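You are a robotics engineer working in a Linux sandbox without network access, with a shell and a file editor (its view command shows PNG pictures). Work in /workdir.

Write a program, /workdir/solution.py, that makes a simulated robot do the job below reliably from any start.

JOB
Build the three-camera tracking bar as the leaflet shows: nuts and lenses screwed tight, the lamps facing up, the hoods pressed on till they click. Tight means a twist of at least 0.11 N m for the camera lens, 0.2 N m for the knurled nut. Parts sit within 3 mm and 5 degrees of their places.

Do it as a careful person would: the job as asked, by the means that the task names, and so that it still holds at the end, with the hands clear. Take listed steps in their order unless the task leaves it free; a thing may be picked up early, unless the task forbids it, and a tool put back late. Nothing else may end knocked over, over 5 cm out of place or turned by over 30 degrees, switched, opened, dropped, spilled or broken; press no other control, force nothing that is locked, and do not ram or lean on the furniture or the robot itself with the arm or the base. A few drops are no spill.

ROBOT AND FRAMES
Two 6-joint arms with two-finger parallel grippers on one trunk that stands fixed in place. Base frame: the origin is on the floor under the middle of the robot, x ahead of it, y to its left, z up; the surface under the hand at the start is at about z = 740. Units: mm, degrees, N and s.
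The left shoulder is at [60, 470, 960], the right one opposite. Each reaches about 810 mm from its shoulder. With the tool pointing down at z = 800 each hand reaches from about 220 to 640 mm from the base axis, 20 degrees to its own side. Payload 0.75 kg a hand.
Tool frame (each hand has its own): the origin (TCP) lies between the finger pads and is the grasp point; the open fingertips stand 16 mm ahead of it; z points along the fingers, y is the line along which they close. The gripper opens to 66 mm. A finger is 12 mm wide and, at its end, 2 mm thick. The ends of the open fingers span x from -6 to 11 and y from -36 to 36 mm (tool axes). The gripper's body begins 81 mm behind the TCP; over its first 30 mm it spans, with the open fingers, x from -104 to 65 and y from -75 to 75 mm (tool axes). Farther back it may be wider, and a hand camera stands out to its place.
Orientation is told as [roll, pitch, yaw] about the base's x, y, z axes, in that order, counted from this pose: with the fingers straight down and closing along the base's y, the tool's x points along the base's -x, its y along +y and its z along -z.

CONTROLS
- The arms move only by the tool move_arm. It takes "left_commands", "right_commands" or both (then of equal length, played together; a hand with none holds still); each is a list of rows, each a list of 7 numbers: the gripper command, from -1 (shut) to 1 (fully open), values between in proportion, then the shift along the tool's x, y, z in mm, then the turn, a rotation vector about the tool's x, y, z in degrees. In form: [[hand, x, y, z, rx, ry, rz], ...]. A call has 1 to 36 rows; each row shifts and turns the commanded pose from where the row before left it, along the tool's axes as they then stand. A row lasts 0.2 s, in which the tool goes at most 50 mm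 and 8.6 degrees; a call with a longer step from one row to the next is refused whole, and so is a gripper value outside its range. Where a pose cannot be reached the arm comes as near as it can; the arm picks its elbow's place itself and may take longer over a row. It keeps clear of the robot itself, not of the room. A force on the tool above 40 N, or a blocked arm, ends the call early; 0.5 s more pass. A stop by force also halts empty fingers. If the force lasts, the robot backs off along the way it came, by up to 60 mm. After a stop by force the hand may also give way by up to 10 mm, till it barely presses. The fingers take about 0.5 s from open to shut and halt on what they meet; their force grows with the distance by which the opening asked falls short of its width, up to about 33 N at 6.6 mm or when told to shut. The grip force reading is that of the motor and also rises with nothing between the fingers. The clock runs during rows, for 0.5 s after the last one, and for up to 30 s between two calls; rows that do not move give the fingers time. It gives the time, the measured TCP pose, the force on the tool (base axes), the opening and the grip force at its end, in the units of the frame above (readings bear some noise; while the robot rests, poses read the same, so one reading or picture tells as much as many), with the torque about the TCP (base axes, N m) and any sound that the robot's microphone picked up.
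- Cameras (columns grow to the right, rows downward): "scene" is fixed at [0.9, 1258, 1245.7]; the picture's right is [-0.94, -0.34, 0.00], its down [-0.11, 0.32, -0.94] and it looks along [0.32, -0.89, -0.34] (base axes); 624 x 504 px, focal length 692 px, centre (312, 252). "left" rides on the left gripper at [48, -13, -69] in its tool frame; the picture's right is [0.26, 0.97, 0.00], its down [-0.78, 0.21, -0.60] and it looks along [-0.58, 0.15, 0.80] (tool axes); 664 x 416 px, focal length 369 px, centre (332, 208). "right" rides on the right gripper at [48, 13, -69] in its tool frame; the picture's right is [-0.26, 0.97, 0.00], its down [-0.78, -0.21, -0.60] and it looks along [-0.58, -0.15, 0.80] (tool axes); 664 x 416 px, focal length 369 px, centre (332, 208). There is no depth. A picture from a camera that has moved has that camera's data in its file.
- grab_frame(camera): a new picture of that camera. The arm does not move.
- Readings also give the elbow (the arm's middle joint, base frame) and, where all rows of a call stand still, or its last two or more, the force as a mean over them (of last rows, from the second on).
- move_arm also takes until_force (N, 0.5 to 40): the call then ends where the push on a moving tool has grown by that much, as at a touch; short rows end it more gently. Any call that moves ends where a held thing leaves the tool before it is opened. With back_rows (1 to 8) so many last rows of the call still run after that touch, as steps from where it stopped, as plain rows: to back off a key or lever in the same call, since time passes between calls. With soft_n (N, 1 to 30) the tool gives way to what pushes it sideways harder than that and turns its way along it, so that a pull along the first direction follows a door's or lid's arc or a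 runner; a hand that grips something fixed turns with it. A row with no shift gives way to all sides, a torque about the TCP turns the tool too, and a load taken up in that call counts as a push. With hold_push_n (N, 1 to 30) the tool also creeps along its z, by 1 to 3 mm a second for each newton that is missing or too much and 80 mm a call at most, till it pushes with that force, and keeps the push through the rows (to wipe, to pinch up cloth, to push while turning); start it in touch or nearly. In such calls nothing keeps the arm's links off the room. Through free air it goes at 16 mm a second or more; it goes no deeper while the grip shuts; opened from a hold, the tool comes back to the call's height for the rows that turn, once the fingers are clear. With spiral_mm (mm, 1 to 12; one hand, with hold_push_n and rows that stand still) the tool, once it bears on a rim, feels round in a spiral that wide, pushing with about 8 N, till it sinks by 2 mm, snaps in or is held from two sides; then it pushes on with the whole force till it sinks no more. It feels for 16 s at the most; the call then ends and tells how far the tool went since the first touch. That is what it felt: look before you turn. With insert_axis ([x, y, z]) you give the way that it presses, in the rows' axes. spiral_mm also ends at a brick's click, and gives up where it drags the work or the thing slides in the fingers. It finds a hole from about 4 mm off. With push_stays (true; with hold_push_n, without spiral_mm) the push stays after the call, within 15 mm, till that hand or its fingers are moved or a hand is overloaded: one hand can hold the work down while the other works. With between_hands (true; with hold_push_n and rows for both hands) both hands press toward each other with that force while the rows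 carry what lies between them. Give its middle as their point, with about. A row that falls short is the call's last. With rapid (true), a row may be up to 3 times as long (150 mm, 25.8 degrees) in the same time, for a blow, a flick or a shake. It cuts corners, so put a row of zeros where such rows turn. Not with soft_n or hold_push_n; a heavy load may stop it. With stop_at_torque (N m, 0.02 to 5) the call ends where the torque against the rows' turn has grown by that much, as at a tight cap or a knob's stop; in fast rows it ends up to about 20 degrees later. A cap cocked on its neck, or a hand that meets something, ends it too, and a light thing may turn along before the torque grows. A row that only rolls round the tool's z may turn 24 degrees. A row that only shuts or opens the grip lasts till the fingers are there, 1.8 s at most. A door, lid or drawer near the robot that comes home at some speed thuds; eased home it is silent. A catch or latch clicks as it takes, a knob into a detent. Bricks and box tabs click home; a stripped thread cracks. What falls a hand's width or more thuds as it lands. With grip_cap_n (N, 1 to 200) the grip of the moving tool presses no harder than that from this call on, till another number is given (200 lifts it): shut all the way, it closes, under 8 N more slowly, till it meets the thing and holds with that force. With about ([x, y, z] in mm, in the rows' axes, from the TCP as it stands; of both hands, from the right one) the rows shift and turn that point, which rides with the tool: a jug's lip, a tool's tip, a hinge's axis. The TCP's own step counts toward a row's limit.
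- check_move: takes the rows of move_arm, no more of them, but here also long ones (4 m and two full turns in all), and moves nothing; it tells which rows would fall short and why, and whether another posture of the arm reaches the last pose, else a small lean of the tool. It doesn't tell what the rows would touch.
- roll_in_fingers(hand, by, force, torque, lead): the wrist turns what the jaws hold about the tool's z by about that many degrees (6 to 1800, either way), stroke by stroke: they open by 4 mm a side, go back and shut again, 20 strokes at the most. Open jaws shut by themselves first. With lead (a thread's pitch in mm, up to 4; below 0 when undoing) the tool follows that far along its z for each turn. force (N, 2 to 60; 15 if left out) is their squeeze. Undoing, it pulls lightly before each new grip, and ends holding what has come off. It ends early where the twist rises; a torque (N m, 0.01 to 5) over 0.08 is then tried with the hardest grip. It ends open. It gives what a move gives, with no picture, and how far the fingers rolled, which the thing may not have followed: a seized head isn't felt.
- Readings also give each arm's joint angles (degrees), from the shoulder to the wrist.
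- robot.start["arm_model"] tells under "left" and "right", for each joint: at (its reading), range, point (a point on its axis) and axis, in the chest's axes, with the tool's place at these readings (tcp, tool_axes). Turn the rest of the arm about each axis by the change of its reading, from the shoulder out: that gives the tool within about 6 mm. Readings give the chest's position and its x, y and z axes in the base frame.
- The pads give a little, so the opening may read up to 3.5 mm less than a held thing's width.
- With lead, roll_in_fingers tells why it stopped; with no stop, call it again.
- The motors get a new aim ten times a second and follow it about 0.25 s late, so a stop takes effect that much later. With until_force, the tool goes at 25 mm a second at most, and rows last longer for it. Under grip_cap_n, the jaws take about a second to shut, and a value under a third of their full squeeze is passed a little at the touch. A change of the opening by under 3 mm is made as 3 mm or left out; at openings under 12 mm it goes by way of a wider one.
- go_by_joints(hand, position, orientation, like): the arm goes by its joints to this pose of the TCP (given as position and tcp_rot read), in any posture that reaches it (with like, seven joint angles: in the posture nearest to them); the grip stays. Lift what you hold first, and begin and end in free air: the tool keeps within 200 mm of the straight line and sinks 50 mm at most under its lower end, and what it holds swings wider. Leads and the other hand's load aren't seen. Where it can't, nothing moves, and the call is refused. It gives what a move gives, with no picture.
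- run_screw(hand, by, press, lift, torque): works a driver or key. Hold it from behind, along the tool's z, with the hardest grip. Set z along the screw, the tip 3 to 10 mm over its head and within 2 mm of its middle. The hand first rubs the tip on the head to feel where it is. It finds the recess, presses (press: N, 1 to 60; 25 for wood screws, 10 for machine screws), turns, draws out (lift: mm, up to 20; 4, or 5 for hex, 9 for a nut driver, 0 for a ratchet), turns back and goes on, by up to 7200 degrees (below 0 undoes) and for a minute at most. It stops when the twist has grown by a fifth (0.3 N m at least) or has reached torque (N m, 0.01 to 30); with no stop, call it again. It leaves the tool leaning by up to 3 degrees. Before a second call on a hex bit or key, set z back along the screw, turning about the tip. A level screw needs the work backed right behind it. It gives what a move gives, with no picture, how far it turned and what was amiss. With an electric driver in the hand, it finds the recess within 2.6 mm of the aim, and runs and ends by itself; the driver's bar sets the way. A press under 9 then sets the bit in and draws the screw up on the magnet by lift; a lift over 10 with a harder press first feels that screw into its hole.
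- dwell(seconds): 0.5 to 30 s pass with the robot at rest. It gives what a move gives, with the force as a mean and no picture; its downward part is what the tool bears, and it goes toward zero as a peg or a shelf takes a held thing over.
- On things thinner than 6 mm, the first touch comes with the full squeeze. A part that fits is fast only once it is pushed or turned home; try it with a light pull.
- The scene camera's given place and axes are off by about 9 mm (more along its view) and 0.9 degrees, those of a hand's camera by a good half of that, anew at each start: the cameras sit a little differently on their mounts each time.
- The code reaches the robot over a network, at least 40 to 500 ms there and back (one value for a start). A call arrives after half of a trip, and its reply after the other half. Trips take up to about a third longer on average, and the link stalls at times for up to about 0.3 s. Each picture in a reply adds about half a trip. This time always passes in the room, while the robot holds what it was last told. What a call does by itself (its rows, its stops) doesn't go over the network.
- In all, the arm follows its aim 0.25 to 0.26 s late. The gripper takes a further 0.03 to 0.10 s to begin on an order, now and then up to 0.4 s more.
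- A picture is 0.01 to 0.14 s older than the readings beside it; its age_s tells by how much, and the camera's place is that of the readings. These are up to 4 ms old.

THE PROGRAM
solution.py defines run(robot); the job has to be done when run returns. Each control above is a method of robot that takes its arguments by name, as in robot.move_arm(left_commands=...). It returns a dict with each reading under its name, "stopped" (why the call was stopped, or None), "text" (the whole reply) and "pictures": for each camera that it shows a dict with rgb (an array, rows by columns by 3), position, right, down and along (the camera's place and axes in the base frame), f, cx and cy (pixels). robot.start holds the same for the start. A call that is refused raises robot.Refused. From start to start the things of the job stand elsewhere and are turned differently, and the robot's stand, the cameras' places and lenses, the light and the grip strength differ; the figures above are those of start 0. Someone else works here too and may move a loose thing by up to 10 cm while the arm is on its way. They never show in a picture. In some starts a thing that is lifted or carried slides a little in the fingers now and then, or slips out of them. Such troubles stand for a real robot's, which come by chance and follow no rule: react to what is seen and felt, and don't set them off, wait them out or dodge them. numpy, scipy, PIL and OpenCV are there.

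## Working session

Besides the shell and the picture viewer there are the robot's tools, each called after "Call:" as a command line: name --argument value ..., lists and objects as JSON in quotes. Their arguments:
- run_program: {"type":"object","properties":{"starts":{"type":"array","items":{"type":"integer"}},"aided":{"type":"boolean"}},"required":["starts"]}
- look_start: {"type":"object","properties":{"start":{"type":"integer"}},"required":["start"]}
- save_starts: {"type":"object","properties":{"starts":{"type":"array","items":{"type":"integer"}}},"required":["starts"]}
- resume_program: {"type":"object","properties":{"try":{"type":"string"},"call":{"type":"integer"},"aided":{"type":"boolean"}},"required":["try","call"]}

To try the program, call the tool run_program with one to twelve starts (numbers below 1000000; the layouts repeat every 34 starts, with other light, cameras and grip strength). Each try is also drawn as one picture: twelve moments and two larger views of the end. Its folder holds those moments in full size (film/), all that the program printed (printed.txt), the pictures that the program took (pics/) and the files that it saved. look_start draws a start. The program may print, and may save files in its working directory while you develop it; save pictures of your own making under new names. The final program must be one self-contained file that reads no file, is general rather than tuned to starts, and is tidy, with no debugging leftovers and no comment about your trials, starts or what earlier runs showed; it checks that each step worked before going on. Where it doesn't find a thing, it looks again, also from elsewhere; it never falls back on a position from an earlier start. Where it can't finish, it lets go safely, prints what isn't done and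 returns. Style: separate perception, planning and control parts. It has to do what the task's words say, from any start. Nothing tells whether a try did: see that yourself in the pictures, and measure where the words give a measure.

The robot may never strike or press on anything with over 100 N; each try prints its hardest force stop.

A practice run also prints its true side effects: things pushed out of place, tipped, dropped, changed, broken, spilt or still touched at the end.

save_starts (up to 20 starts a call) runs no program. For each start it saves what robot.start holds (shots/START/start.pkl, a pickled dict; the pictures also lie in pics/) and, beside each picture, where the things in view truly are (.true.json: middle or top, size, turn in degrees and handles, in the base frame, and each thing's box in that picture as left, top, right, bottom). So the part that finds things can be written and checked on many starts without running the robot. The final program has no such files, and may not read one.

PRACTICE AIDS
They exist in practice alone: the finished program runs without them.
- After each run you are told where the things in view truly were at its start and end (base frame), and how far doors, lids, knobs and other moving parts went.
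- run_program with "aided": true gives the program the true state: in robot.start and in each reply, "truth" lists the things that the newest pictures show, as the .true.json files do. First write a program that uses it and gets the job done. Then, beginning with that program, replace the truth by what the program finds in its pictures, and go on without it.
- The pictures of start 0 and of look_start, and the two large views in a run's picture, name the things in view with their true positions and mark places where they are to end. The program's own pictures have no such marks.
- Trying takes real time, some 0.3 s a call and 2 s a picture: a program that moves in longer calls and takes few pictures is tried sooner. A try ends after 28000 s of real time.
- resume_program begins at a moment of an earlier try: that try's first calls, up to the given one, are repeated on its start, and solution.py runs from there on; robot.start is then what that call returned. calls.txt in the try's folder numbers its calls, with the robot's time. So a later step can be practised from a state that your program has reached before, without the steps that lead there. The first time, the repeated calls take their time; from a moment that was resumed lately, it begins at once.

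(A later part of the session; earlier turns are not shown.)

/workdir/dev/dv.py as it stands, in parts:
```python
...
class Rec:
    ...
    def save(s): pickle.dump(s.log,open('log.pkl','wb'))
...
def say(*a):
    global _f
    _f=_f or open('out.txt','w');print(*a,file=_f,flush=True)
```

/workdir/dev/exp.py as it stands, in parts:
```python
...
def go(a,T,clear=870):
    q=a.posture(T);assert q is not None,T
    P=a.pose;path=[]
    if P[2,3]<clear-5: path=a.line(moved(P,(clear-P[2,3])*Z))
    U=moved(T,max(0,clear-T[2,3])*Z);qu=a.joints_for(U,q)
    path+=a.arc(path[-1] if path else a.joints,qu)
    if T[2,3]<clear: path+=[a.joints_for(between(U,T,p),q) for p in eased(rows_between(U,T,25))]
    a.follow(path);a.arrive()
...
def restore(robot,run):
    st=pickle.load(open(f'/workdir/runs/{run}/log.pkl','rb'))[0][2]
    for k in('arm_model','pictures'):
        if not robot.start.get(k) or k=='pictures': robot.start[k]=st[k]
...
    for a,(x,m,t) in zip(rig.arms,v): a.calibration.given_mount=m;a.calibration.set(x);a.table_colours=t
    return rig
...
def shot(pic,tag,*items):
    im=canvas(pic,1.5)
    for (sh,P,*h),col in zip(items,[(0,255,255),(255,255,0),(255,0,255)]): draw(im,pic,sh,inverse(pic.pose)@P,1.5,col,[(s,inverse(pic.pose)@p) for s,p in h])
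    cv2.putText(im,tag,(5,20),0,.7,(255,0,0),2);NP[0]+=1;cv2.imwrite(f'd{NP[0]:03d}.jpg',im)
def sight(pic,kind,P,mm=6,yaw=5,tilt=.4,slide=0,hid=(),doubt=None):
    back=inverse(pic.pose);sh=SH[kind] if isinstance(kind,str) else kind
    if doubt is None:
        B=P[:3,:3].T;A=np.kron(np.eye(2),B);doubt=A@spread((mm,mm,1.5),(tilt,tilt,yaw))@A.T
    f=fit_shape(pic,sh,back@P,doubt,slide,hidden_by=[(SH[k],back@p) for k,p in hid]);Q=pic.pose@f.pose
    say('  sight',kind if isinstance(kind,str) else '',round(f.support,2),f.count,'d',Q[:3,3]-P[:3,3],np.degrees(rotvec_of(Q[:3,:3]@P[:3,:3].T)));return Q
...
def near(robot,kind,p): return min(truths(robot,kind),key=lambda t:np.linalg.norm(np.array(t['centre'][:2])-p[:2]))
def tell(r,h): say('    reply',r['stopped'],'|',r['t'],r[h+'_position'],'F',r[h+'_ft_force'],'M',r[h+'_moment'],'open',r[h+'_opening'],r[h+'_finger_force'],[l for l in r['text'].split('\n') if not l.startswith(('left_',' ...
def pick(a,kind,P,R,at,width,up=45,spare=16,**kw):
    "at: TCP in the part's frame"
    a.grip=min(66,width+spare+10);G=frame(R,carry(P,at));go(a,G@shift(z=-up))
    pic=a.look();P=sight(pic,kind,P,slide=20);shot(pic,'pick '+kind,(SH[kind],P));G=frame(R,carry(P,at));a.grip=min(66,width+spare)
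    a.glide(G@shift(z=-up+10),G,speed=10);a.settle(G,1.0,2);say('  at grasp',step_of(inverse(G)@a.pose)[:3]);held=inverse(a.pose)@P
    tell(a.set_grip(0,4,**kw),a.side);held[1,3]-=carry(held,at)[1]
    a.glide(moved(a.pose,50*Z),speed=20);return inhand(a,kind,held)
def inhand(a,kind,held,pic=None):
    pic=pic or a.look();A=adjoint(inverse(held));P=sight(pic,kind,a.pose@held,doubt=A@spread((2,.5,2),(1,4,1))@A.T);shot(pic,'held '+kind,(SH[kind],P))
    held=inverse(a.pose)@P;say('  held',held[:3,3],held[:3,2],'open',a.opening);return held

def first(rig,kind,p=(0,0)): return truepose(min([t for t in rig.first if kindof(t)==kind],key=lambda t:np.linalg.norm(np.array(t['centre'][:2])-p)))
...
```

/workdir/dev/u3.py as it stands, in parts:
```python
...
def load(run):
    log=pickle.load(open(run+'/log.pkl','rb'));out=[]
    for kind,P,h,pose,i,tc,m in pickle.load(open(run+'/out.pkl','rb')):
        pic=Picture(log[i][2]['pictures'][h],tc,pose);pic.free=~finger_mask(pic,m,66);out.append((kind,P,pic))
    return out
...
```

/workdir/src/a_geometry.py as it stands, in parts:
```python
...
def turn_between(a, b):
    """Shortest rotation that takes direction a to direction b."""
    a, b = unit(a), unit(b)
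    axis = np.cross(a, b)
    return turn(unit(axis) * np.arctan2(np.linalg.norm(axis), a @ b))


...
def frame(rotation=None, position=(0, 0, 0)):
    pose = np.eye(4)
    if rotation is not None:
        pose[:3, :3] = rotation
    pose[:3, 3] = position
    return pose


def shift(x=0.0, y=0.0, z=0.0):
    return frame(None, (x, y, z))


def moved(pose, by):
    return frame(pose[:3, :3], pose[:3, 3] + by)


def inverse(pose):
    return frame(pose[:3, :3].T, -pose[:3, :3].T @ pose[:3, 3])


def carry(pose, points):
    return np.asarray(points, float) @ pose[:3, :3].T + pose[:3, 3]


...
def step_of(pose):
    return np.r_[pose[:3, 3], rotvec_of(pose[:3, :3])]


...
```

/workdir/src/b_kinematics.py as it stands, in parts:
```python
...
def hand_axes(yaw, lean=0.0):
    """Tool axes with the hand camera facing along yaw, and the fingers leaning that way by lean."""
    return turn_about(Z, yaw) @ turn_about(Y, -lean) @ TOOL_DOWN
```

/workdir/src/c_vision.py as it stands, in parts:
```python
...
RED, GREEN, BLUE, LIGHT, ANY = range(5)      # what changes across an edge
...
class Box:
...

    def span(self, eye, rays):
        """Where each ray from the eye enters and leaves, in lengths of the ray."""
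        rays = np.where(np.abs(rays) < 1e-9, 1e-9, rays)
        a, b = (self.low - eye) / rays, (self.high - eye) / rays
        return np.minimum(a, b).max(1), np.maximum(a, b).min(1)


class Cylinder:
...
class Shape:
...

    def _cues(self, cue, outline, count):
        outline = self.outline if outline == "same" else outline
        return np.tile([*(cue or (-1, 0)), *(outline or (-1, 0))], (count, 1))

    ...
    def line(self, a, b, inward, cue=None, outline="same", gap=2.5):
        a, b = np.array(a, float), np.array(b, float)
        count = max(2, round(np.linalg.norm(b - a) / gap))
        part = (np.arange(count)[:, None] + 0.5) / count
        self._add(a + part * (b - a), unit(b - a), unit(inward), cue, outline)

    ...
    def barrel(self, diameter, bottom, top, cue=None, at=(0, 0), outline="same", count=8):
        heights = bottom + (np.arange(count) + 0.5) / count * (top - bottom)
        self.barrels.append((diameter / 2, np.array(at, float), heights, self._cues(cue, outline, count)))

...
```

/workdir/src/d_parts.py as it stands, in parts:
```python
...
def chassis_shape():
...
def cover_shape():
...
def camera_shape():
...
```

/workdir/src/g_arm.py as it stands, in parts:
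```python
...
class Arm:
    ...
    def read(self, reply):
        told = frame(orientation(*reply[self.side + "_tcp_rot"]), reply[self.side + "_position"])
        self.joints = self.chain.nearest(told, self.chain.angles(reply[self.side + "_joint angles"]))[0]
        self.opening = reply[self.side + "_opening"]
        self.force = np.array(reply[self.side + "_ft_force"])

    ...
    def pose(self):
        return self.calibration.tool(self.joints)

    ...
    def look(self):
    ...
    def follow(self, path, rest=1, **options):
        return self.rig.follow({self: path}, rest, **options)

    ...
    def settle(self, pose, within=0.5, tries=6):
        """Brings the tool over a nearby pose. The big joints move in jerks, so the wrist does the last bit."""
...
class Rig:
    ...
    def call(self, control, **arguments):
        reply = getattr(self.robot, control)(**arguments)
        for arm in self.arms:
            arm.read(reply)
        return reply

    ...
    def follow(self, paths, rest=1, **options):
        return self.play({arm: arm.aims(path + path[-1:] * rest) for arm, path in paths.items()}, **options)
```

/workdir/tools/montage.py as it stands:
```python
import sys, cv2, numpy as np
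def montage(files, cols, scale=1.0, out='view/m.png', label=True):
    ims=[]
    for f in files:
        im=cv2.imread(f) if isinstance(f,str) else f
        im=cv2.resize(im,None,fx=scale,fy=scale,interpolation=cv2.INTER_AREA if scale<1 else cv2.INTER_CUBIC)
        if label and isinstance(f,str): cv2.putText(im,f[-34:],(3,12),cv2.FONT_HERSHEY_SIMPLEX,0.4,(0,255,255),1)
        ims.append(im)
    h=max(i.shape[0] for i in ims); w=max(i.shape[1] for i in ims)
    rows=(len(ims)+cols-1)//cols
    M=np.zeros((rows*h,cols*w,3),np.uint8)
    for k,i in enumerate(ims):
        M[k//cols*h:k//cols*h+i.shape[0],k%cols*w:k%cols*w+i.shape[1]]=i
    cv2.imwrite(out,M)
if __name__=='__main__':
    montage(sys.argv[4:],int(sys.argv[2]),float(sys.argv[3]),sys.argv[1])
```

```bash
cd /workdir; cat src/e_finding.py dev/dv.py dev/exp.py
```

```text
from b_kinematics import *
from d_parts import *
import itertools
# ======================================================================================
# Perception: finding things in a picture
# ======================================================================================

CHASSIS_SHAPE = chassis_shape()


def blobs(mask, least=12):
    """Middle, area and mask of each connected patch."""
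    count, labels, stats, middles = cv2.connectedComponentsWithStats(mask.astype(np.uint8))
    return [(middles[i], stats[i, cv2.CC_STAT_AREA], labels == i) for i in range(1, count)
            if stats[i, cv2.CC_STAT_AREA] >= least]


def surroundings(patch, width):
    return (cv2.dilate(patch.astype(np.uint8), np.ones((2 * width + 1,) * 2)) > 0) & ~patch


def find_chassis(picture):
    """Fits the bare chassis from pairs of its green boards; needs only a rough camera pose."""
    red, eye = picture.channels[RED] > 0.15, picture.pose[:3, 3]
    boards = [picture.on_plane(middle, TABLE + 11.6)
              for middle, _, patch in blobs((picture.channels[GREEN] > 0.08) & picture.free, 40)
              if red[surroundings(patch, 5)].mean() > 0.2]
    fits = []
    for a, b in itertools.combinations(sorted(boards, key=lambda point: point[1]), 2):
        for first, second in zip(BOARDS, BOARDS[1:]):
            scale = (second - first) / np.linalg.norm(b - a)
            if 0.8 < scale < 1.25:
                guess = frame(turn_about(Z, heading(b - a)), eye + scale * (a - eye)) @ shift(-first, 0, -11.6)
                fits.append(fit_shape(picture, CHASSIS_SHAPE, inverse(picture.pose) @ guess,
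                                      spread(15, 5), reaches=(14, 9, 5, 3, 3)))
    fits = [fit for fit in fits if fit.support > 0.75 and fit.count > 150]
    return max(fits, key=lambda fit: fit.support ** 3 * fit.count, default=None)


def find_fingers(picture, mount, opening):
    """Fits the finger tips, which tells how the camera really sits on the hand."""
    doubt = adjoint(mount) @ spread((4, 4, 8), 0.3) @ adjoint(mount).T
    fit = fit_shape(picture, fingers_shape(opening), inverse(mount), doubt, reaches=(60, 40, 25, 12, 6, 3, 3))
    return fit if fit.support > 0.8 else None


def misfit(fit, pose, noise):
    """How far a pose in the camera's frame is from a fit, in standard deviations."""
    covariance = np.linalg.inv(4 * fit.information + 1e-6 * np.eye(6)) + noise
    return np.linalg.solve(np.linalg.cholesky(covariance), step_of(inverse(fit.pose) @ pose))


class Calibration:
    """What an arm's readings leave out: each joint's offset and the camera's true place on the hand."""

    def __init__(self, chain, given_mount):
        self.chain, self.given_mount = chain, given_mount
        self.finger_fits, self.sightings = [], []
        self.set(np.zeros(12))

    DOUBT = np.r_[np.radians([1.2, 0.8, 0.8, 3, 1.5, 4]), 4, 4, 8, np.radians([0.35] * 3)]

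    def set(self, values):
        self.values, self.offsets, self.mount = values, values[:6], self.given_mount @ nudge(values[6:])

    def tool(self, joints):
        return self.chain.pose(joints + self.offsets)

    def misfits(self, places):
        """All misfits of this arm's pictures, with the chassis at these places."""
        found = [self.values / self.DOUBT]
        found += [misfit(fit, inverse(self.mount), spread(0.3, 0.1)) for fit in self.finger_fits]
        for joints, fit, place in self.sightings:
            lever = adjoint(inverse(self.mount @ fit.pose))
            seen = inverse(self.tool(joints) @ self.mount) @ places[place]
            found.append(misfit(fit, seen, lever @ spread(0.7, 0.25) @ lever.T))
        return np.concatenate(found)


def on_table(x, y, yaw):
    return frame(turn_about(Z, yaw), (x, y, TABLE))


def calibrate(calibrations):
    """Adjusts the arms' calibrations together, so that all their views of the chassis agree."""
    starts = {}
    for calibration in calibrations:
        for joints, fit, place in calibration.sightings:
            pose = calibration.tool(joints) @ calibration.mount @ fit.pose
            starts[place] = (*pose[:2, 3], heading(pose[:3, 0]))
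    scale = np.r_[np.tile(Calibration.DOUBT, len(calibrations)), np.ones(3 * len(starts))]

    def misfits(values):
        own, shared = np.split(values * scale, [12 * len(calibrations)])
        places = {place: on_table(*value) for place, value in zip(starts, shared.reshape(-1, 3))}
        for calibration, value in zip(calibrations, own.reshape(-1, 12)):
            calibration.set(value)
        return np.concatenate([calibration.misfits(places) for calibration in calibrations])

    values = np.concatenate([calibration.values for calibration in calibrations] + list(starts.values())) / scale
    return misfits(optimize.least_squares(misfits, values, loss="soft_l1", f_scale=2.0, max_nfev=20).x)
import sys; sys.path[:0]=['/workdir/src','/workdir/dev','/workdir/tools']
from b_kinematics import *
from d_parts import *
import pickle,time
from montage import montage
np.set_printoptions(precision=2,suppress=True,linewidth=200)
def canvas(pic,s=1,gamma=.7): return cv2.resize((255*(pic.colour[...,::-1]*.72).clip(0,1)**gamma).astype('uint8'),None,fx=s,fy=s,interpolation=cv2.INTER_CUBIC)
def draw(im,pic,shape,pose,s=1,col=(255,255,0),hidden_by=()):
    e=Edges(pic,shape,pose,hidden_by)
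    for p in e.pixels: cv2.circle(im,tuple(np.round(((p+.5)*s-.5)*16).astype(int)),12,col,-1,cv2.LINE_AA,4)
def truepose(t):
    R=turn_about(Z,t['yaw'])
    if t['tilt']==90: R=R@turn_about(Y,90); return frame(R,np.array(t['centre'])-17*R[:,2])
    return frame(R,[*t['centre'][:2],t['foot_top_z'][0]])
def reading(r,h): return frame(orientation(*r[h+'_tcp_rot']),r[h+'_position'])
def rawshots(run):
    log=pickle.load(open(run+'/log.pkl','rb'));out=[];last=None
    for n,k,r in log:
        if n in('start','move_arm','dwell','roll_in_fingers','go_by_joints'): last=r
        if n=='grab_frame': out.append((k['camera'],r['pictures'][k['camera']],last,r.get('truth')))
    return log,out
def plain(shot): return Picture(shot,table_colour(shot['rgb']),camera_pose(shot))
class Rec:
    def __init__(s,robot): s.r=robot;s.start=robot.start;s.Refused=robot.Refused;s.log=[('start',{},robot.start)];s.truth=robot.start.get('truth');s.t=0
    def __getattr__(s,n):
        def f(**k):
            r=getattr(s.r,n)(**k);s.log.append((n,k,r));s.t=r.get('t',s.t)
            if r.get('truth'): s.truth=r['truth']
            return r
        return f
    def note(s,*a): s.log.append(('note',{},a))
    def save(s): pickle.dump(s.log,open('log.pkl','wb'))
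_f=None
def say(*a):
    global _f
    _f=_f or open('out.txt','w');print(*a,file=_f,flush=True)
from dv import *
from g_arm import *
SH={'chassis':CHASSIS_SHAPE,'cover':cover_shape(),'camera':camera_shape(),'nut':nut_shape(),'lens':lens_shape(),'ring':tube_shape(GREEN,43,29.8,10.2),'hood':tube_shape(RED,55,47.9,35.5)}
def kindof(t): return t['name'].split()[-1]
def view_pose(arm,target,dist,yaw,lean):
    R=hand_axes(yaw,lean);d=R@unit([-.33,.08*arm.sign,.94]);return frame(R,target-dist*d-R@arm.calibration.mount[:3,3])
def go(a,T,clear=870):
    q=a.posture(T);assert q is not None,T
    P=a.pose;path=[]
    if P[2,3]<clear-5: path=a.line(moved(P,(clear-P[2,3])*Z))
    U=moved(T,max(0,clear-T[2,3])*Z);qu=a.joints_for(U,q)
    path+=a.arc(path[-1] if path else a.joints,qu)
    if T[2,3]<clear: path+=[a.joints_for(between(U,T,p),q) for p in eased(rows_between(U,T,25))]
    a.follow(path);a.arrive()
def park(a): go(a,frame(hand_axes(0),(330,a.sign*430,940)))
def setup(robot):
    rig=Rig(robot);rig.first=robot.start.get('truth');park(rig.right)
    for a in rig.arms:
        c=a.calibration;centre=np.array([490,0,750.])
        for off,dist,yaw,lean in[(60,380,-10,5),(90,230,-45,0),(130,200,15,0),(60,260,-20,18),(120,260,-20,-15)]:
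            T=view_pose(a,centre+a.sign*off*Y,dist,a.sign*yaw,lean)
            if a.chain.stretch(T)>585 or a.posture(T) is None: continue
            go(a,T);pic=a.look()
            if len(c.finger_fits)<2:
                f=find_fingers(pic,c.given_mount,a.opening)
                if f: c.finger_fits.append(f);calibrate([c]);pic.free=~finger_mask(pic,c.mount,a.opening)
            f=find_chassis(pic);say(a.side,f and (round(f.support,2),f.count))
            if f and f.count>250: c.sightings.append((a.joints,f,0));calibrate([c]);rig.chassis=a.pose@c.mount@f.pose;centre=rig.chassis[:3,3]+10*Z
        park(a)
    r=calibrate([a.calibration for a in rig.arms]);say('cal rms',r.std(),[np.degrees(a.calibration.offsets) for a in rig.arms])
    q,f,_=c.sightings[-1];P=c.tool(q)@c.mount@f.pose;rig.chassis=on_table(*P[:2,3],heading(P[:3,0]));say('chassis',P[:3,3],heading(P[:3,0]))
    pickle.dump(([(a.calibration.values,a.calibration.given_mount,a.table_colours) for a in rig.arms],rig.chassis),open('cal.pkl','wb'))
    return rig
def restore(robot,run):
    st=pickle.load(open(f'/workdir/runs/{run}/log.pkl','rb'))[0][2]
    for k in('arm_model','pictures'):
        if not robot.start.get(k) or k=='pictures': robot.start[k]=st[k]
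    rig=Rig(robot);rig.first=st['truth'];v,rig.chassis=pickle.load(open(f'/workdir/runs/{run}/cal.pkl','rb'))
    for a,(x,m,t) in zip(rig.arms,v): a.calibration.given_mount=m;a.calibration.set(x);a.table_colours=t
    return rig
NP=[0]
def shot(pic,tag,*items):
    im=canvas(pic,1.5)
    for (sh,P,*h),col in zip(items,[(0,255,255),(255,255,0),(255,0,255)]): draw(im,pic,sh,inverse(pic.pose)@P,1.5,col,[(s,inverse(pic.pose)@p) for s,p in h])
    cv2.putText(im,tag,(5,20),0,.7,(255,0,0),2);NP[0]+=1;cv2.imwrite(f'd{NP[0]:03d}.jpg',im)
def sight(pic,kind,P,mm=6,yaw=5,tilt=.4,slide=0,hid=(),doubt=None):
    back=inverse(pic.pose);sh=SH[kind] if isinstance(kind,str) else kind
    if doubt is None:
        B=P[:3,:3].T;A=np.kron(np.eye(2),B);doubt=A@spread((mm,mm,1.5),(tilt,tilt,yaw))@A.T
    f=fit_shape(pic,sh,back@P,doubt,slide,hidden_by=[(SH[k],back@p) for k,p in hid]);Q=pic.pose@f.pose
    say('  sight',kind if isinstance(kind,str) else '',round(f.support,2),f.count,'d',Q[:3,3]-P[:3,3],np.degrees(rotvec_of(Q[:3,:3]@P[:3,:3].T)));return Q
def upright(P): return frame(turn_between(P[:3,2],Z)@P[:3,:3],P[:3,3])
def truths(robot,kind): return [t for t in robot.truth if kindof(t)==kind]
def near(robot,kind,p): return min(truths(robot,kind),key=lambda t:np.linalg.norm(np.array(t['centre'][:2])-p[:2]))
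def tell(r,h): say('    reply',r['stopped'],'|',r['t'],r[h+'_position'],'F',r[h+'_ft_force'],'M',r[h+'_moment'],'open',r[h+'_opening'],r[h+'_finger_force'],[l for l in r['text'].split('\n') if not l.startswith(('left_','right_','chest','t:','left joints','right joints'))])
def pick(a,kind,P,R,at,width,up=45,spare=16,**kw):
    "at: TCP in the part's frame"
    a.grip=min(66,width+spare+10);G=frame(R,carry(P,at));go(a,G@shift(z=-up))
    pic=a.look();P=sight(pic,kind,P,slide=20);shot(pic,'pick '+kind,(SH[kind],P));G=frame(R,carry(P,at));a.grip=min(66,width+spare)
    a.glide(G@shift(z=-up+10),G,speed=10);a.settle(G,1.0,2);say('  at grasp',step_of(inverse(G)@a.pose)[:3]);held=inverse(a.pose)@P
    tell(a.set_grip(0,4,**kw),a.side);held[1,3]-=carry(held,at)[1]
    a.glide(moved(a.pose,50*Z),speed=20);return inhand(a,kind,held)
def inhand(a,kind,held,pic=None):
    pic=pic or a.look();A=adjoint(inverse(held));P=sight(pic,kind,a.pose@held,doubt=A@spread((2,.5,2),(1,4,1))@A.T);shot(pic,'held '+kind,(SH[kind],P))
    held=inverse(a.pose)@P;say('  held',held[:3,3],held[:3,2],'open',a.opening);return held

def first(rig,kind,p=(0,0)): return truepose(min([t for t in rig.first if kindof(t)==kind],key=lambda t:np.linalg.norm(np.array(t['centre'][:2])-p)))
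def along(P): return P if P[1,0]>0 else P@frame(turn_about(Z,180))
def place_camera(rig,a,P,x):
    held=pick(a,'camera',P,hand_axes(wrap(heading(P[:3,0]),90)),(0,0,31),34)
    C=rig.chassis;S=C@shift(x,0,11)
    S=min([S@frame(turn_about(Z,90*k)) for k in range(4)],key=lambda s:abs(heading(-(s@inverse(held))[:3,0])));rel=inverse(C)@S
    go(a,moved(S@inverse(held),20*Z))
    for up in(13,):
        pic=a.look();held=inhand(a,'camera',held,pic);C=sight(pic,'chassis',C,3,1,hid=[('camera',a.pose@held)])
        G=C@rel@inverse(held);a.settle(moved(G,up*Z))
    a.follow(a.line(moved(G,-6*Z),speed=4));say('camera end',step_of(inverse(C@rel)@a.pose@held))
    a.set_grip(46);a.glide(moved(a.pose,50*Z));rig.chassis=on_table(*C[:2,3],heading(C[:3,0]))
```

```bash
cd /workdir; tail -8 runs/016_start0/calls.txt; ls runs/016_start0 start0 start0/pics; cat runs/016_start0/printed.txt | tail -20; python -c "
import json;print(json.dumps(json.load(open('shots/0/pics/000_scene.true.json')))[:3000])" 
```

```text
84 155.4 s move_arm
85 157.5 s move_arm
86 159.6 s move_arm
87 159.7 s grab_frame
88 161.3 s move_arm
89 163.2 s move_arm
90 167.1 s move_arm
91 167.3 s grab_frame
runs/016_start0:
cal.pkl
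calls.txt
d001.jpg
d002.jpg
d003.jpg
d004.jpg
d005.jpg
d006.jpg
d007.jpg
d008.jpg
d009.jpg
d010.jpg
d011.jpg
d012.jpg
film
film.png
log.pkl
out.txt
pics
printed.txt
solution.py

start0:
pics

start0/pics:
000_left.json
000_left.png
000_right.json
000_right.png
000_scene.json
000_scene.png
{"time_s": 0.0, "things": [{"name": "tracker chassis", "centre": [424.0, 107.0, 770.0], "size": [420.0, 68.0, 60.0], "yaw": -91.0, "tilt": 0, "foot_top_z": [740.0, 800.0], "box": [242, 243, 355, 332]}, {"name": "tracker cover", "centre": [542.0, 121.0, 758.0], "size": [410.0, 58.0, 36.0], "yaw": 87.0, "tilt": 0, "foot_top_z": [740.0, 776.0], "box": [176, 233, 302, 323]}, {"name": "tracker camera", "centre": [404.0, 374.0, 758.0], "size": [34.0, 34.0, 37.0], "yaw": -39.0, "tilt": 0, "foot_top_z": [740.0, 777.0], "box": [245, 323, 273, 353]}, {"name": "lamp ring", "centre": [590.0, -131.0, 745.0], "size": [43.0, 43.0, 11.0], "yaw": 26.0, "tilt": 0, "foot_top_z": [740.0, 751.0], "box": [265, 232, 278, 241]}, {"name": "tracker camera", "centre": [615.0, 406.0, 758.0], "size": [34.0, 34.0, 37.0], "yaw": -26.0, "tilt": 0, "foot_top_z": [740.0, 777.0], "box": [118, 311, 147, 340]}, {"name": "lamp ring", "centre": [282.0, -210.0, 745.0], "size": [43.0, 43.0, 11.0], "yaw": 139.0, "tilt": 0, "foot_top_z": [740.0, 751.0], "box": [404, 237, 423, 248]}, {"name": "tracker camera", "centre": [643.0, 161.0, 758.0], "size": [34.0, 34.0, 37.0], "yaw": 141.0, "tilt": 0, "foot_top_z": [740.0, 777.0], "box": [180, 261, 203, 284]}, {"name": "lamp ring", "centre": [421.0, -179.0, 745.0], "size": [43.0, 43.0, 11.0], "yaw": -154.0, "tilt": 0, "foot_top_z": [740.0, 751.0], "box": [341, 234, 360, 245]}, {"name": "camera lens", "centre": [515.0, 410.0, 754.0], "size": [28.0, 28.0, 34.0], "yaw": -10.0, "tilt": 90,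 "foot_top_z": [740.0, 768.0], "box": [172, 326, 200, 348]}, {"name": "lens hood", "centre": [327.0, -50.0, 758.0], "size": [55.0, 55.0, 36.0], "yaw": 59.0, "tilt": 0, "foot_top_z": [740.0, 776.0], "box": [362, 245, 389, 270]}, {"name": "camera lens", "centre": [327.0, 534.0, 754.0], "size": [28.0, 28.0, 34.0], "yaw": 178.0, "tilt": 90, "foot_top_z": [740.0, 768.0], "box": [247, 386, 278, 411]}, {"name": "lens hood", "centre": [522.0, -312.0, 758.0], "size": [55.0, 55.0, 36.0], "yaw": 26.0, "tilt": 0, "foot_top_z": [740.0, 776.0], "box": [317, 205, 339, 225]}, {"name": "camera lens", "centre": [324.0, 156.0, 754.0], "size": [28.0, 28.0, 34.0], "yaw": -124.0, "tilt": 90, "foot_top_z": [740.0, 768.0], "box": [336, 286, 360, 305]}, {"name": "lens hood", "centre": [385.0, -335.0, 758.0], "size": [55.0, 55.0, 36.0], "yaw": -90.0, "tilt": 0, "foot_top_z": [740.0, 776.0], "box": [372, 208, 395, 228]}, {"name": "knurled nut", "centre": [299.0, 31.0, 748.0], "size": [27.0, 27.0, 16.0], "yaw": 46.0, "tilt": 0, "foot_top_z": [740.0, 756.0], "box": [372, 271, 386, 282]}, {"name": "knurled nut", "centre": [341.0, 329.0, 748.0], "size": [27.0, 27.0, 16.0], "yaw": -160.0, "tilt": 0, "foot_top_z": [740.0, 756.0], "box": [298, 328, 315, 343]}]}
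```

View /workdir/start0/pics/000_scene.png

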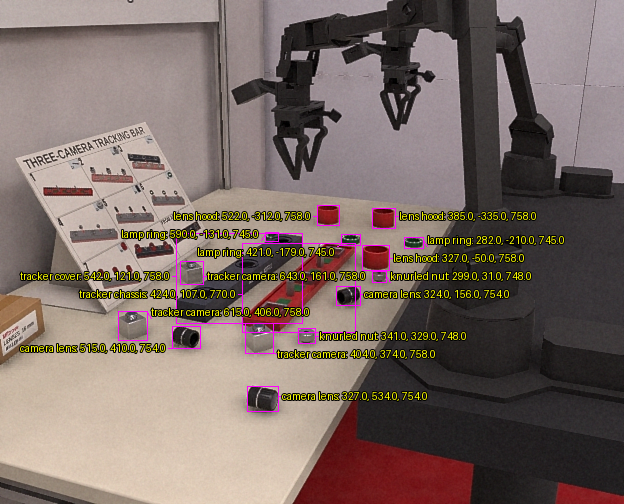

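```bash
cd /workdir; python - <<'E'
import re
p='src/c_vision.py';s=open(p).read()
s=s.replace('''    def span(self, eye, rays):
        """Where each ray''','''    def shifted(self, by):
        return Box((self.high - self.low)[:2], self.low[2] + by[2], self.high[2] + by[2],
                   (self.high + self.low)[:2] / 2 + by[:2])

    def span(self, eye, rays):
        """Where each ray''')
s=s.replace('''    def span(self, eye, rays):
        offset, flat''','''    def shifted(self, by):
        return Cylinder(2 * self.radius, self.bottom + by[2], self.top + by[2], self.at + by[:2])

    def span(self, eye, rays):
        offset, flat''')
s=s.replace('''    def _cues(self''','''    def include(self, other, x, z):
        """Adds another shape, fitted at this place along and above this one's origin."""
        by = np.array([x, 0.0, z])
        self.solids += [(body.shifted(by), [hole.shifted(by) for hole in holes]) for body, holes in other.solids]
        self.barrels += [(radius, at + by[:2], heights + z, cues) for radius, at, heights, cues in other.barrels]
        self.points = np.vstack([self.points, other.points + by])
        self.tangents = np.vstack([self.tangents, other.tangents])
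        self.inwards = np.vstack([self.inwards, other.inwards])
        self.cues = np.vstack([self.cues, other.cues])

    def _cues(self''',1)
open(p,'w').write(s)
E
cat >> dev/exp.py <<'E'
def bar_shape(cams=(0,160)):
    s=chassis_shape();s.include(cover_shape(),0,11)
    for x in cams: s.include(camera_shape(),x,11)
    for x in STUDS: s.barrel(8.3,46,58,(LIGHT,1),(x,0),outline=(ANY,1))
    return s
SH['bar']=bar_shape()
E
cat > solution.py <<'E'
import sys; sys.path.insert(0,'/workdir/dev')
from exp import *
def run(robot):
    robot=Rec(robot)
    try:
        rig=restore(robot,'016_start0');L,R=rig.arms;a=L
        P=first(rig,'nut',(341,329));held=pick(a,'nut',P,hand_axes(0),(0,0,21.5),27)
        C=rig.chassis;S=C@shift(80,0,60)
        def goal(C,held):
            R=hand_axes(0);R=turn_between(R@held[:3,2],Z)@R
            return frame(R,carry(C,(80,0,60))-R@held[:3,3])
        go(a,moved(goal(C,held),20*Z))
        for up in(8,6):
            pic=a.look();held=inhand(a,'nut',held,pic);C=sight(pic,'bar',C,3,1,hid=[('nut',a.pose@held)]);shot(pic,'bar',(SH['bar'],C,(SH['nut'],a.pose@held)))
            G=goal(C,held);a.settle(moved(G,up*Z))
        for d in(0,-4,-8,-12,-16):
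            tell(a.follow(a.line(moved(G,d*Z),speed=3)),a.side);say(d,step_of(inverse(G)@a.pose));pic=a.look();shot(pic,'down');say(near(robot,'nut',G[:3,3]))
        for k in range(2):
            r=rig.call('roll_in_fingers',hand='left',by=360,force=15,torque=0.25,lead=1.5);tell(r,'left');say(step_of(inverse(G)@a.pose));pic=a.look();shot(pic,'rolled');say(near(robot,'nut',G[:3,3]))
    finally: robot.save()
E
```

```text
(no output)
```

Call:
resume_program --try "016_start0" --call 90 --aided true

```text
start 0: the program ran to its end; ended at 309 s after 30 calls; force stops 0; side effects: none; picture: runs/017_start0/film.png
truly, at the start (base frame, mm): tracker chassis middle [424.0, 107.0, 770.0], turned -91.0 degrees; tracker cover middle [542.0, 121.0, 758.0], turned 87.0 degrees; tracker camera middle [404.0, 374.0, 758.0], turned -39.0 degrees; lamp ring middle [590.0, -131.0, 745.0], turned 26.0 degrees; tracker camera middle [615.0, 406.0, 758.0], turned -26.0 degrees; lamp ring middle [282.0, -210.0, 745.0], turned 139.0 degrees; tracker camera middle [643.0, 161.0, 758.0], turned 141.0 degrees; lamp ring middle [421.0, -179.0, 745.0], turned -154.0 degrees; camera lens middle [515.0, 410.0, 754.0], turned -10.0 degrees; lens hood middle [327.0, -50.0, 758.0], turned 59.0 degrees; camera lens middle [327.0, 534.0, 754.0], turned 178.0 degrees; lens hood middle [522.0, -312.0, 758.0], turned 26.0 degrees; camera lens middle [324.0, 156.0, 754.0], turned -124.0 degrees; lens hood middle [385.0, -335.0, 758.0], turned -90.0 degrees; knurled nut middle [299.0, 31.0, 748.0], turned 46.0 degrees; knurled nut middle [341.0, 329.0, 748.0], turned -160.0 degrees
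truly, at the end (base frame, mm): tracker chassis middle [424.0, 107.0, 770.0], turned -91.0 degrees; tracker cover middle [424.0, 107.0, 769.0], turned 90.0 degrees; tracker camera middle [426.0, 267.0, 769.0], turned -1.0 degrees; lamp ring middle [590.0, -131.0, 745.0], turned 26.0 degrees; tracker camera middle [424.0, 108.0, 769.0], turned 0.0 degrees; lamp ring middle [282.0, -210.0, 745.0], turned 139.0 degrees; tracker camera middle [643.0, 161.0, 758.0], turned 141.0 degrees; lamp ring middle [421.0, -179.0, 745.0], turned -154.0 degrees; camera lens middle [515.0, 410.0, 754.0], turned -10.0 degrees; lens hood middle [327.0, -50.0, 758.0], turned 59.0 degrees; camera lens middle [327.0, 534.0, 754.0], turned 178.0 degrees; lens hood middle [522.0, -312.0, 758.0], turned 26.0 degrees; camera lens middle [324.0, 156.0, 754.0], turned -124.0 degrees; lens hood middle [385.0, -335.0, 758.0], turned -90.0 degrees; knurled nut middle [299.0, 31.0, 748.0], turned 46.0 degrees; knurled nut middle [425.0, 187.0, 798.0], turned -163.0 degrees
```

```bash
cd /workdir; R=$(ls -d runs/* | tail -1); cut -c1-420 $R/out.txt; python tools/montage.py view/m.jpg 3 0.6 $R/d00[1-9].jpg $R/d01*.jpg
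```

```text
  sight nut 0.9 89 d [2.07 0.7  1.76] [0.02 0.01 0.01]
  at grasp [-0.04  0.31  0.43]
    reply None | 178.3 [341.8, 330.1, 763.3] F [-0.1, -1.1, 6.3] M [0.08, 0.04, 0.02] open 25.5 32.8 []
  sight nut 0.73 58 d [ 0.13  0.45 -0.63] [ 0.14  0.15 -0.  ]
  held [-0.09  0.45 21.69] [-0. -0. -1.] open 25.5
  sight nut 0.95 58 d [-0.46  0.01  0.42] [0.1  0.66 0.01]
  held [ 0.37  0.46 21.27] [-0.01 -0.   -1.  ] open 25.5
  sight bar 0.65 333 d [-0.45  0.54 -0.23] [-0.27 -0.06 -0.19]
  sight nut 0.97 58 d [ 0.15  0.06 -0.13] [ 0.12 -0.17  0.  ]
  held [ 0.23  0.53 21.41] [-0.01 -0.01 -1.  ] open 25.5
  sight bar 0.66 302 d [0.14 0.07 0.33] [-0.09 -0.2  -0.08]
    reply None | 198.7 [426.5, 189.4, 824.1] F [1.1, -1.3, 3.2] M [0.09, 0.05, 0.09] open 25.5 33.5 []
0 [ 0.08  0.49 -1.88  0.   -0.   -0.  ]
{'name': 'knurled nut', 'centre': [426.0, 188.0, 808.0], 'size': [27.0, 27.0, 16.0], 'yaw': -161.0, 'tilt': 1, 'foot_top_z': [800.0, 817.0]}
    reply None | 201.0 [425.4, 188.5, 820.0] F [-0.4, 0.7, 2.6] M [0.01, 0.09, 0.01] open 25.5 32.9 []
-4 [ 1.24 -0.39  2.21  0.   -0.    0.  ]
{'name': 'knurled nut', 'centre': [425.0, 187.0, 804.0], 'size': [27.0, 27.0, 16.0], 'yaw': -161.0, 'tilt': 1, 'foot_top_z': [796.0, 813.0]}
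    reply None | 203.4 [425.8, 188.1, 817.7] F [-4.2, 2.4, 5.7] M [0.16, 0.2, -0.11] open 25.5 33.0 []
-8 [ 0.87 -0.78  4.52  0.   -0.    0.  ]
{'name': 'knurled nut', 'centre': [425.0, 187.0, 802.0], 'size': [27.0, 27.0, 16.0], 'yaw': -161.0, 'tilt': 1, 'foot_top_z': [794.0, 810.0]}
    reply None | 205.8 [425.7, 188.1, 814.9] F [-5.6, 3.6, 11.7] M [0.32, 0.29, -0.04] open 25.5 33.2 []
-12 [ 1.01 -0.76  7.33  0.    0.    0.  ]
{'name': 'knurled nut', 'centre': [425.0, 187.0, 799.0], 'size': [27.0, 27.0, 16.0], 'yaw': -161.0, 'tilt': 0, 'foot_top_z': [791.0, 807.0]}
    reply None | 208.3 [425.8, 188.1, 814.8] F [-7.4, 4.4, 16.3] M [0.34, 0.34, -0.02] open 25.5 33.0 []
-16 [ 0.91 -0.76  7.43  0.    0.    0.  ]
{'name': 'knurled nut', 'centre': [425.0, 187.0, 799.0], 'size': [27.0, 27.0, 16.0], 'yaw': -161.0, 'tilt': 0, 'foot_top_z': [791.0, 807.0]}
    reply None | 241.7 [423.7, 188.9, 809.9] F [-0.1, -0.4, -0.5] M [0.03, -0.08, 0.06] open 40.5 0.1 ['fingers rolled: 360.0', 'strokes: 5']
[ 3.08  0.08 12.3   0.01 -0.01  3.08]
{'name': 'knurled nut', 'centre': [425.0, 187.0, 798.0], 'size': [27.0, 27.0, 16.0], 'yaw': -161.0, 'tilt': 0, 'foot_top_z': [790.0, 806.0]}
    reply None | 308.5 [426.9, 187.3, 801.6] F [0.1, 0.4, 1.0] M [0.0, -0.1, 0.1] open 66.0 0.0 ['fingers rolled: 3.0', 'strokes: 3']
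[ 0.   -1.5  20.65  0.01 -0.02 -2.57]
{'name': 'knurled nut', 'centre': [425.0, 187.0, 798.0], 'size': [27.0, 27.0, 16.0], 'yaw': -163.0, 'tilt': 0, 'foot_top_z': [790.0, 806.0]}
```

View /workdir/view/m.jpg

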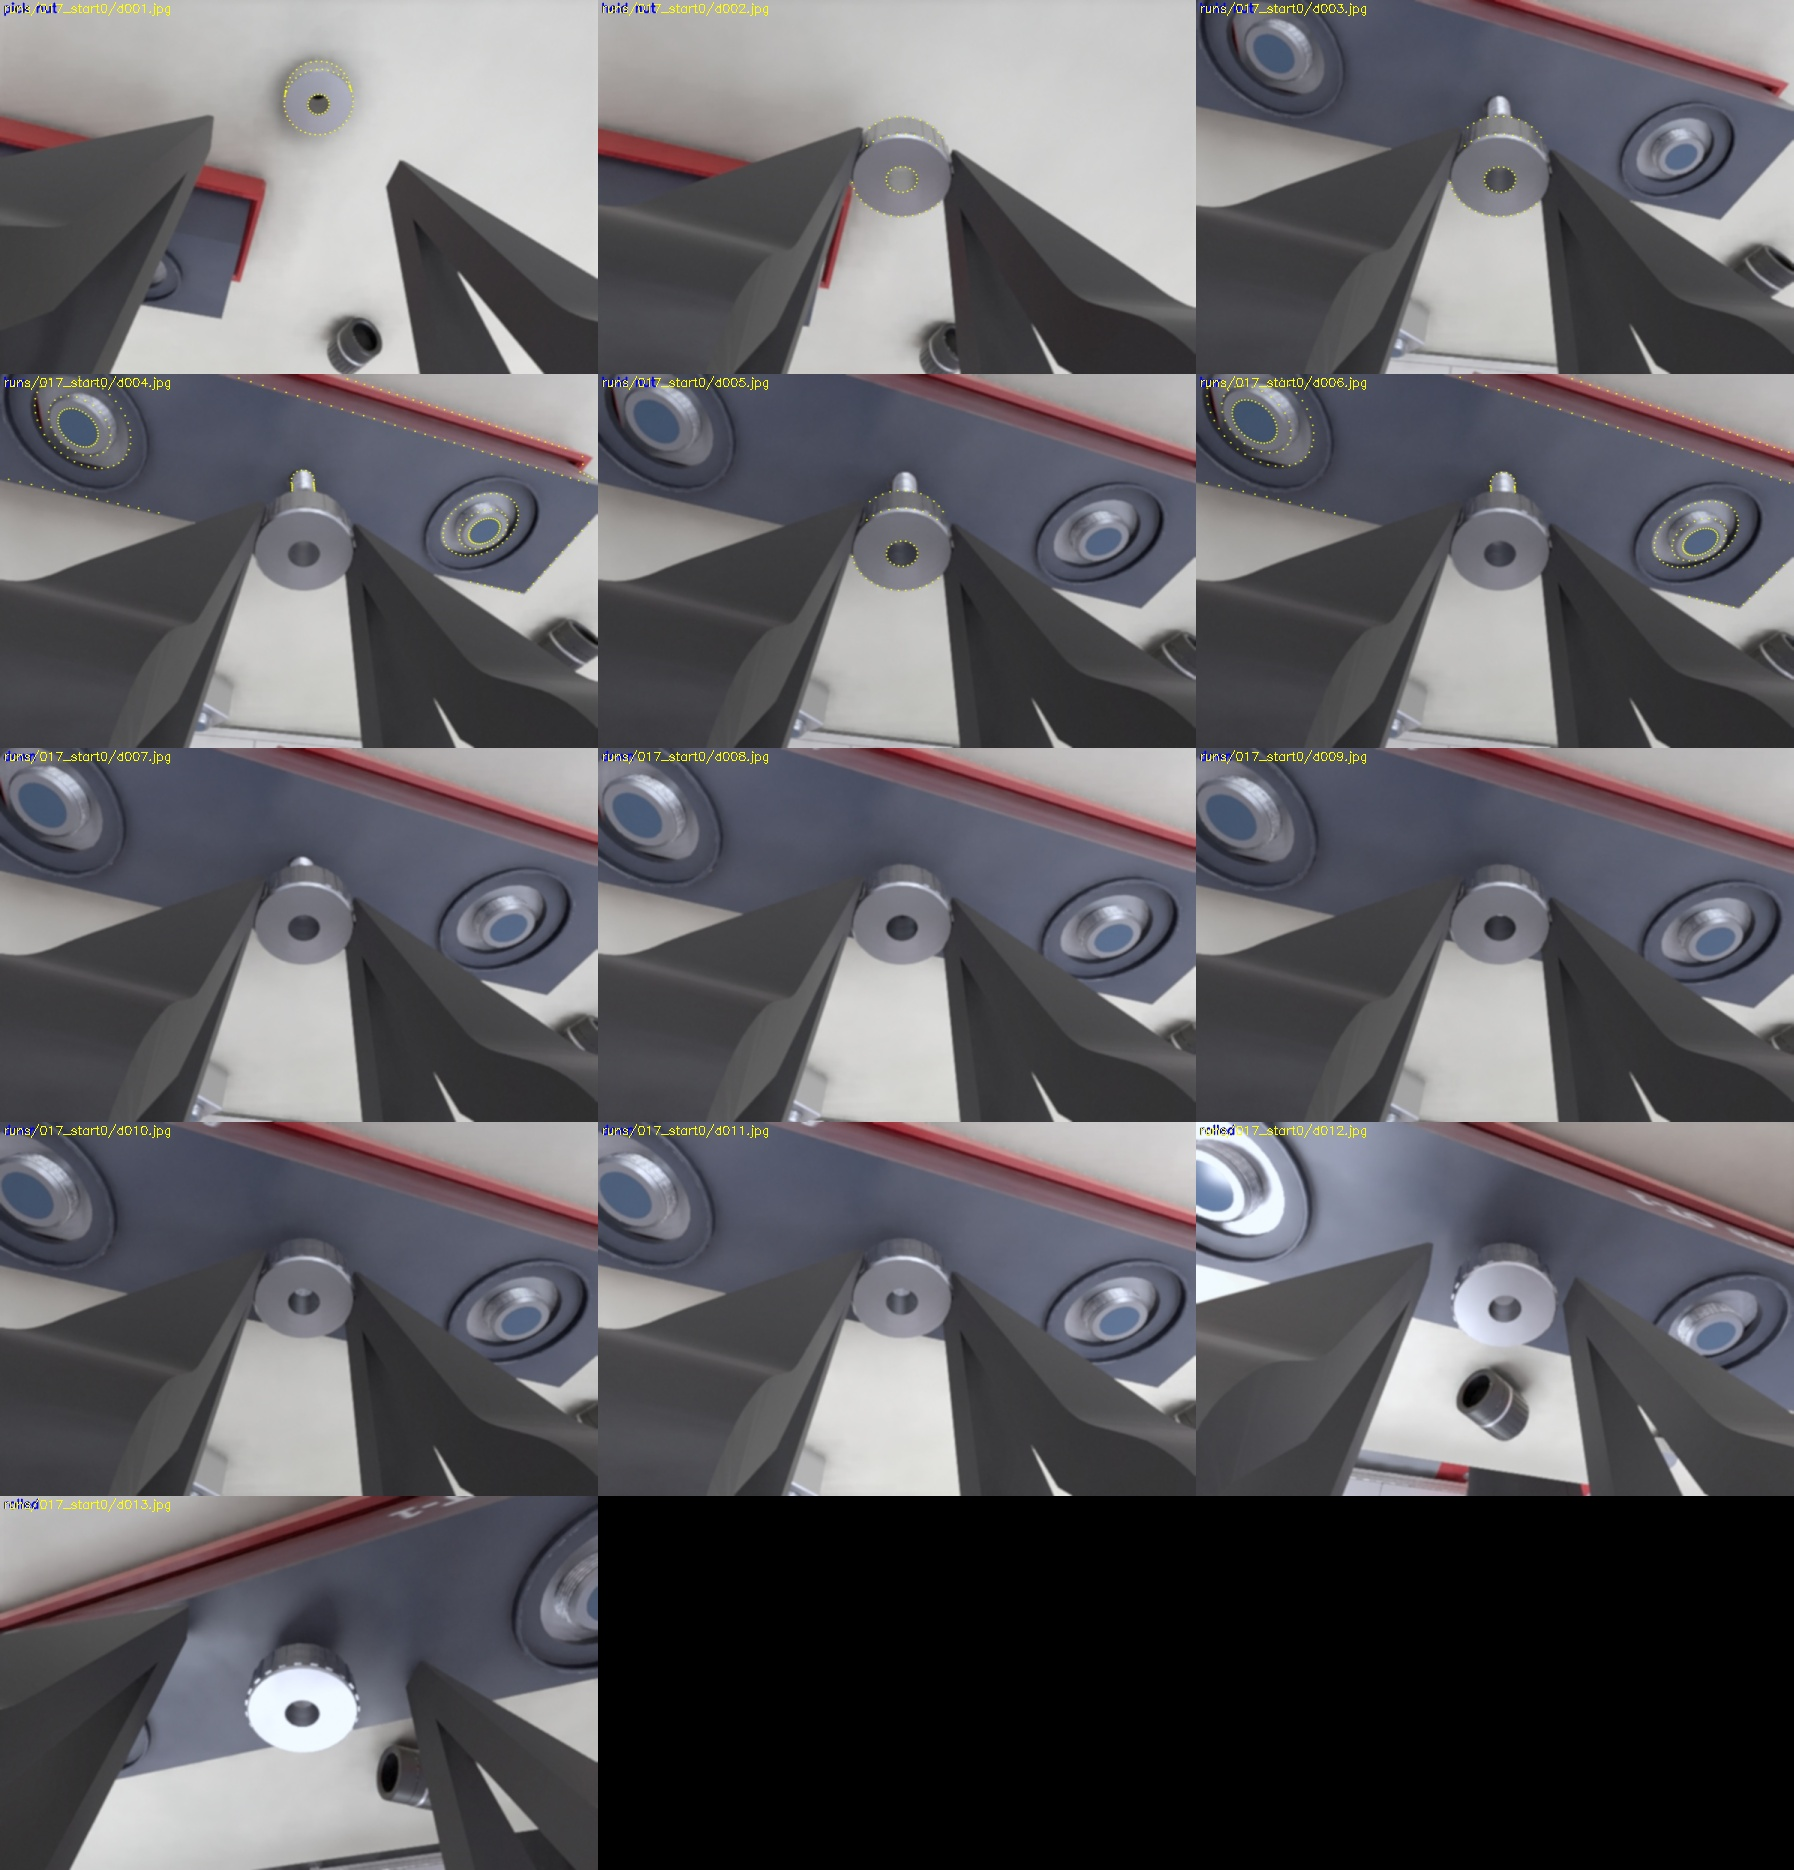

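```bash
cd /workdir; python - <<'E'
import pickle
log=pickle.load(open('runs/017_start0/log.pkl','rb'))
for n,k,r in log:
    if n=='roll_in_fingers': print(k);print(r['text']);print({a:b for a,b in r.items() if not a.startswith(('left','right','chest','truth','text','pictures'))})
E
cat runs/017_start0/printed.txt
```

```text
{'hand': 'left', 'by': 360, 'force': 15, 'torque': 0.25, 'lead': 1.5}
t: 241.7
left_position: [423.7, 188.9, 809.9]
left_tcp_rot: [0.9, 0.0, -178.2]
left_ft_force: [-0.1, -0.4, -0.5]
left_mean force: [-0.37, -0.07, -1.36]
left_moment: [0.03, -0.08, 0.06]
left_opening: 40.5
left_finger_force: 0.1
left_joint angles: [37.4, 32.5, 0.0, 92.4, 0.9, 54.5, -141.4]
left_elbow: [228.1, 342.0, 1180.9]
right_position: [324.0, -430.0, 939.3]
right_tcp_rot: [1.4, 0.6, -1.9]
right_ft_force: [-0.2, -0.3, -0.2]
right_mean force: [0.61, 0.29, -0.39]
right_moment: [0.0, -0.01, -0.03]
right_opening: 66.0
right_finger_force: 0.1
right_joint angles: [7.5, -11.9, 0.0, 126.9, 1.6, 65.4, 8.7]
right_elbow: [57.0, -469.9, 1265.9]
chest position: [-0.0, -0.0, 959.9]
chest axes: [[1.0, 0.0, 0.0], [0.0, 1.0, 0.0], [0.0, 0.0, 1.0]]
fingers rolled: 360.0
strokes: 5
{'stopped': None, 't': 241.7, 'fingers rolled': 360.0, 'strokes': 5}
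{'hand': 'left', 'by': 360, 'force': 15, 'torque': 0.25, 'lead': 1.5}
t: 308.5
left_position: [426.9, 187.3, 801.6]
left_tcp_rot: [-1.0, 0.6, 146.0]
left_ft_force: [0.1, 0.4, 1.0]
left_mean force: [-0.24, 0.92, 0.34]
left_moment: [0.0, -0.1, 0.1]
left_opening: 66.0
left_finger_force: 0.0
left_joint angles: [38.1, 34.0, 0.0, 91.6, -1.3, 53.8, -175.3]
left_elbow: [231.0, 335.9, 1176.0]
right_position: [324.1, -430.2, 939.6]
right_tcp_rot: [1.4, 0.6, -1.9]
right_ft_force: [-0.8, -0.5, -1.2]
right_mean force: [-0.09, 0.09, 0.01]
right_moment: [-0.01, 0.02, -0.01]
right_opening: 66.0
right_finger_force: 0.1
right_joint angles: [7.5, -11.9, 0.0, 126.9, 1.6, 65.4, 8.6]
right_elbow: [56.0, -469.8, 1265.9]
chest position: [-0.0, -0.0, 959.9]
chest axes: [[1.0, 0.0, 0.0], [0.0, 1.0, 0.0], [0.0, 0.0, 1.0]]
fingers rolled: 3.0
strokes: 3
{'stopped': None, 't': 308.5, 'fingers rolled': 3.0, 'strokes': 3}
```

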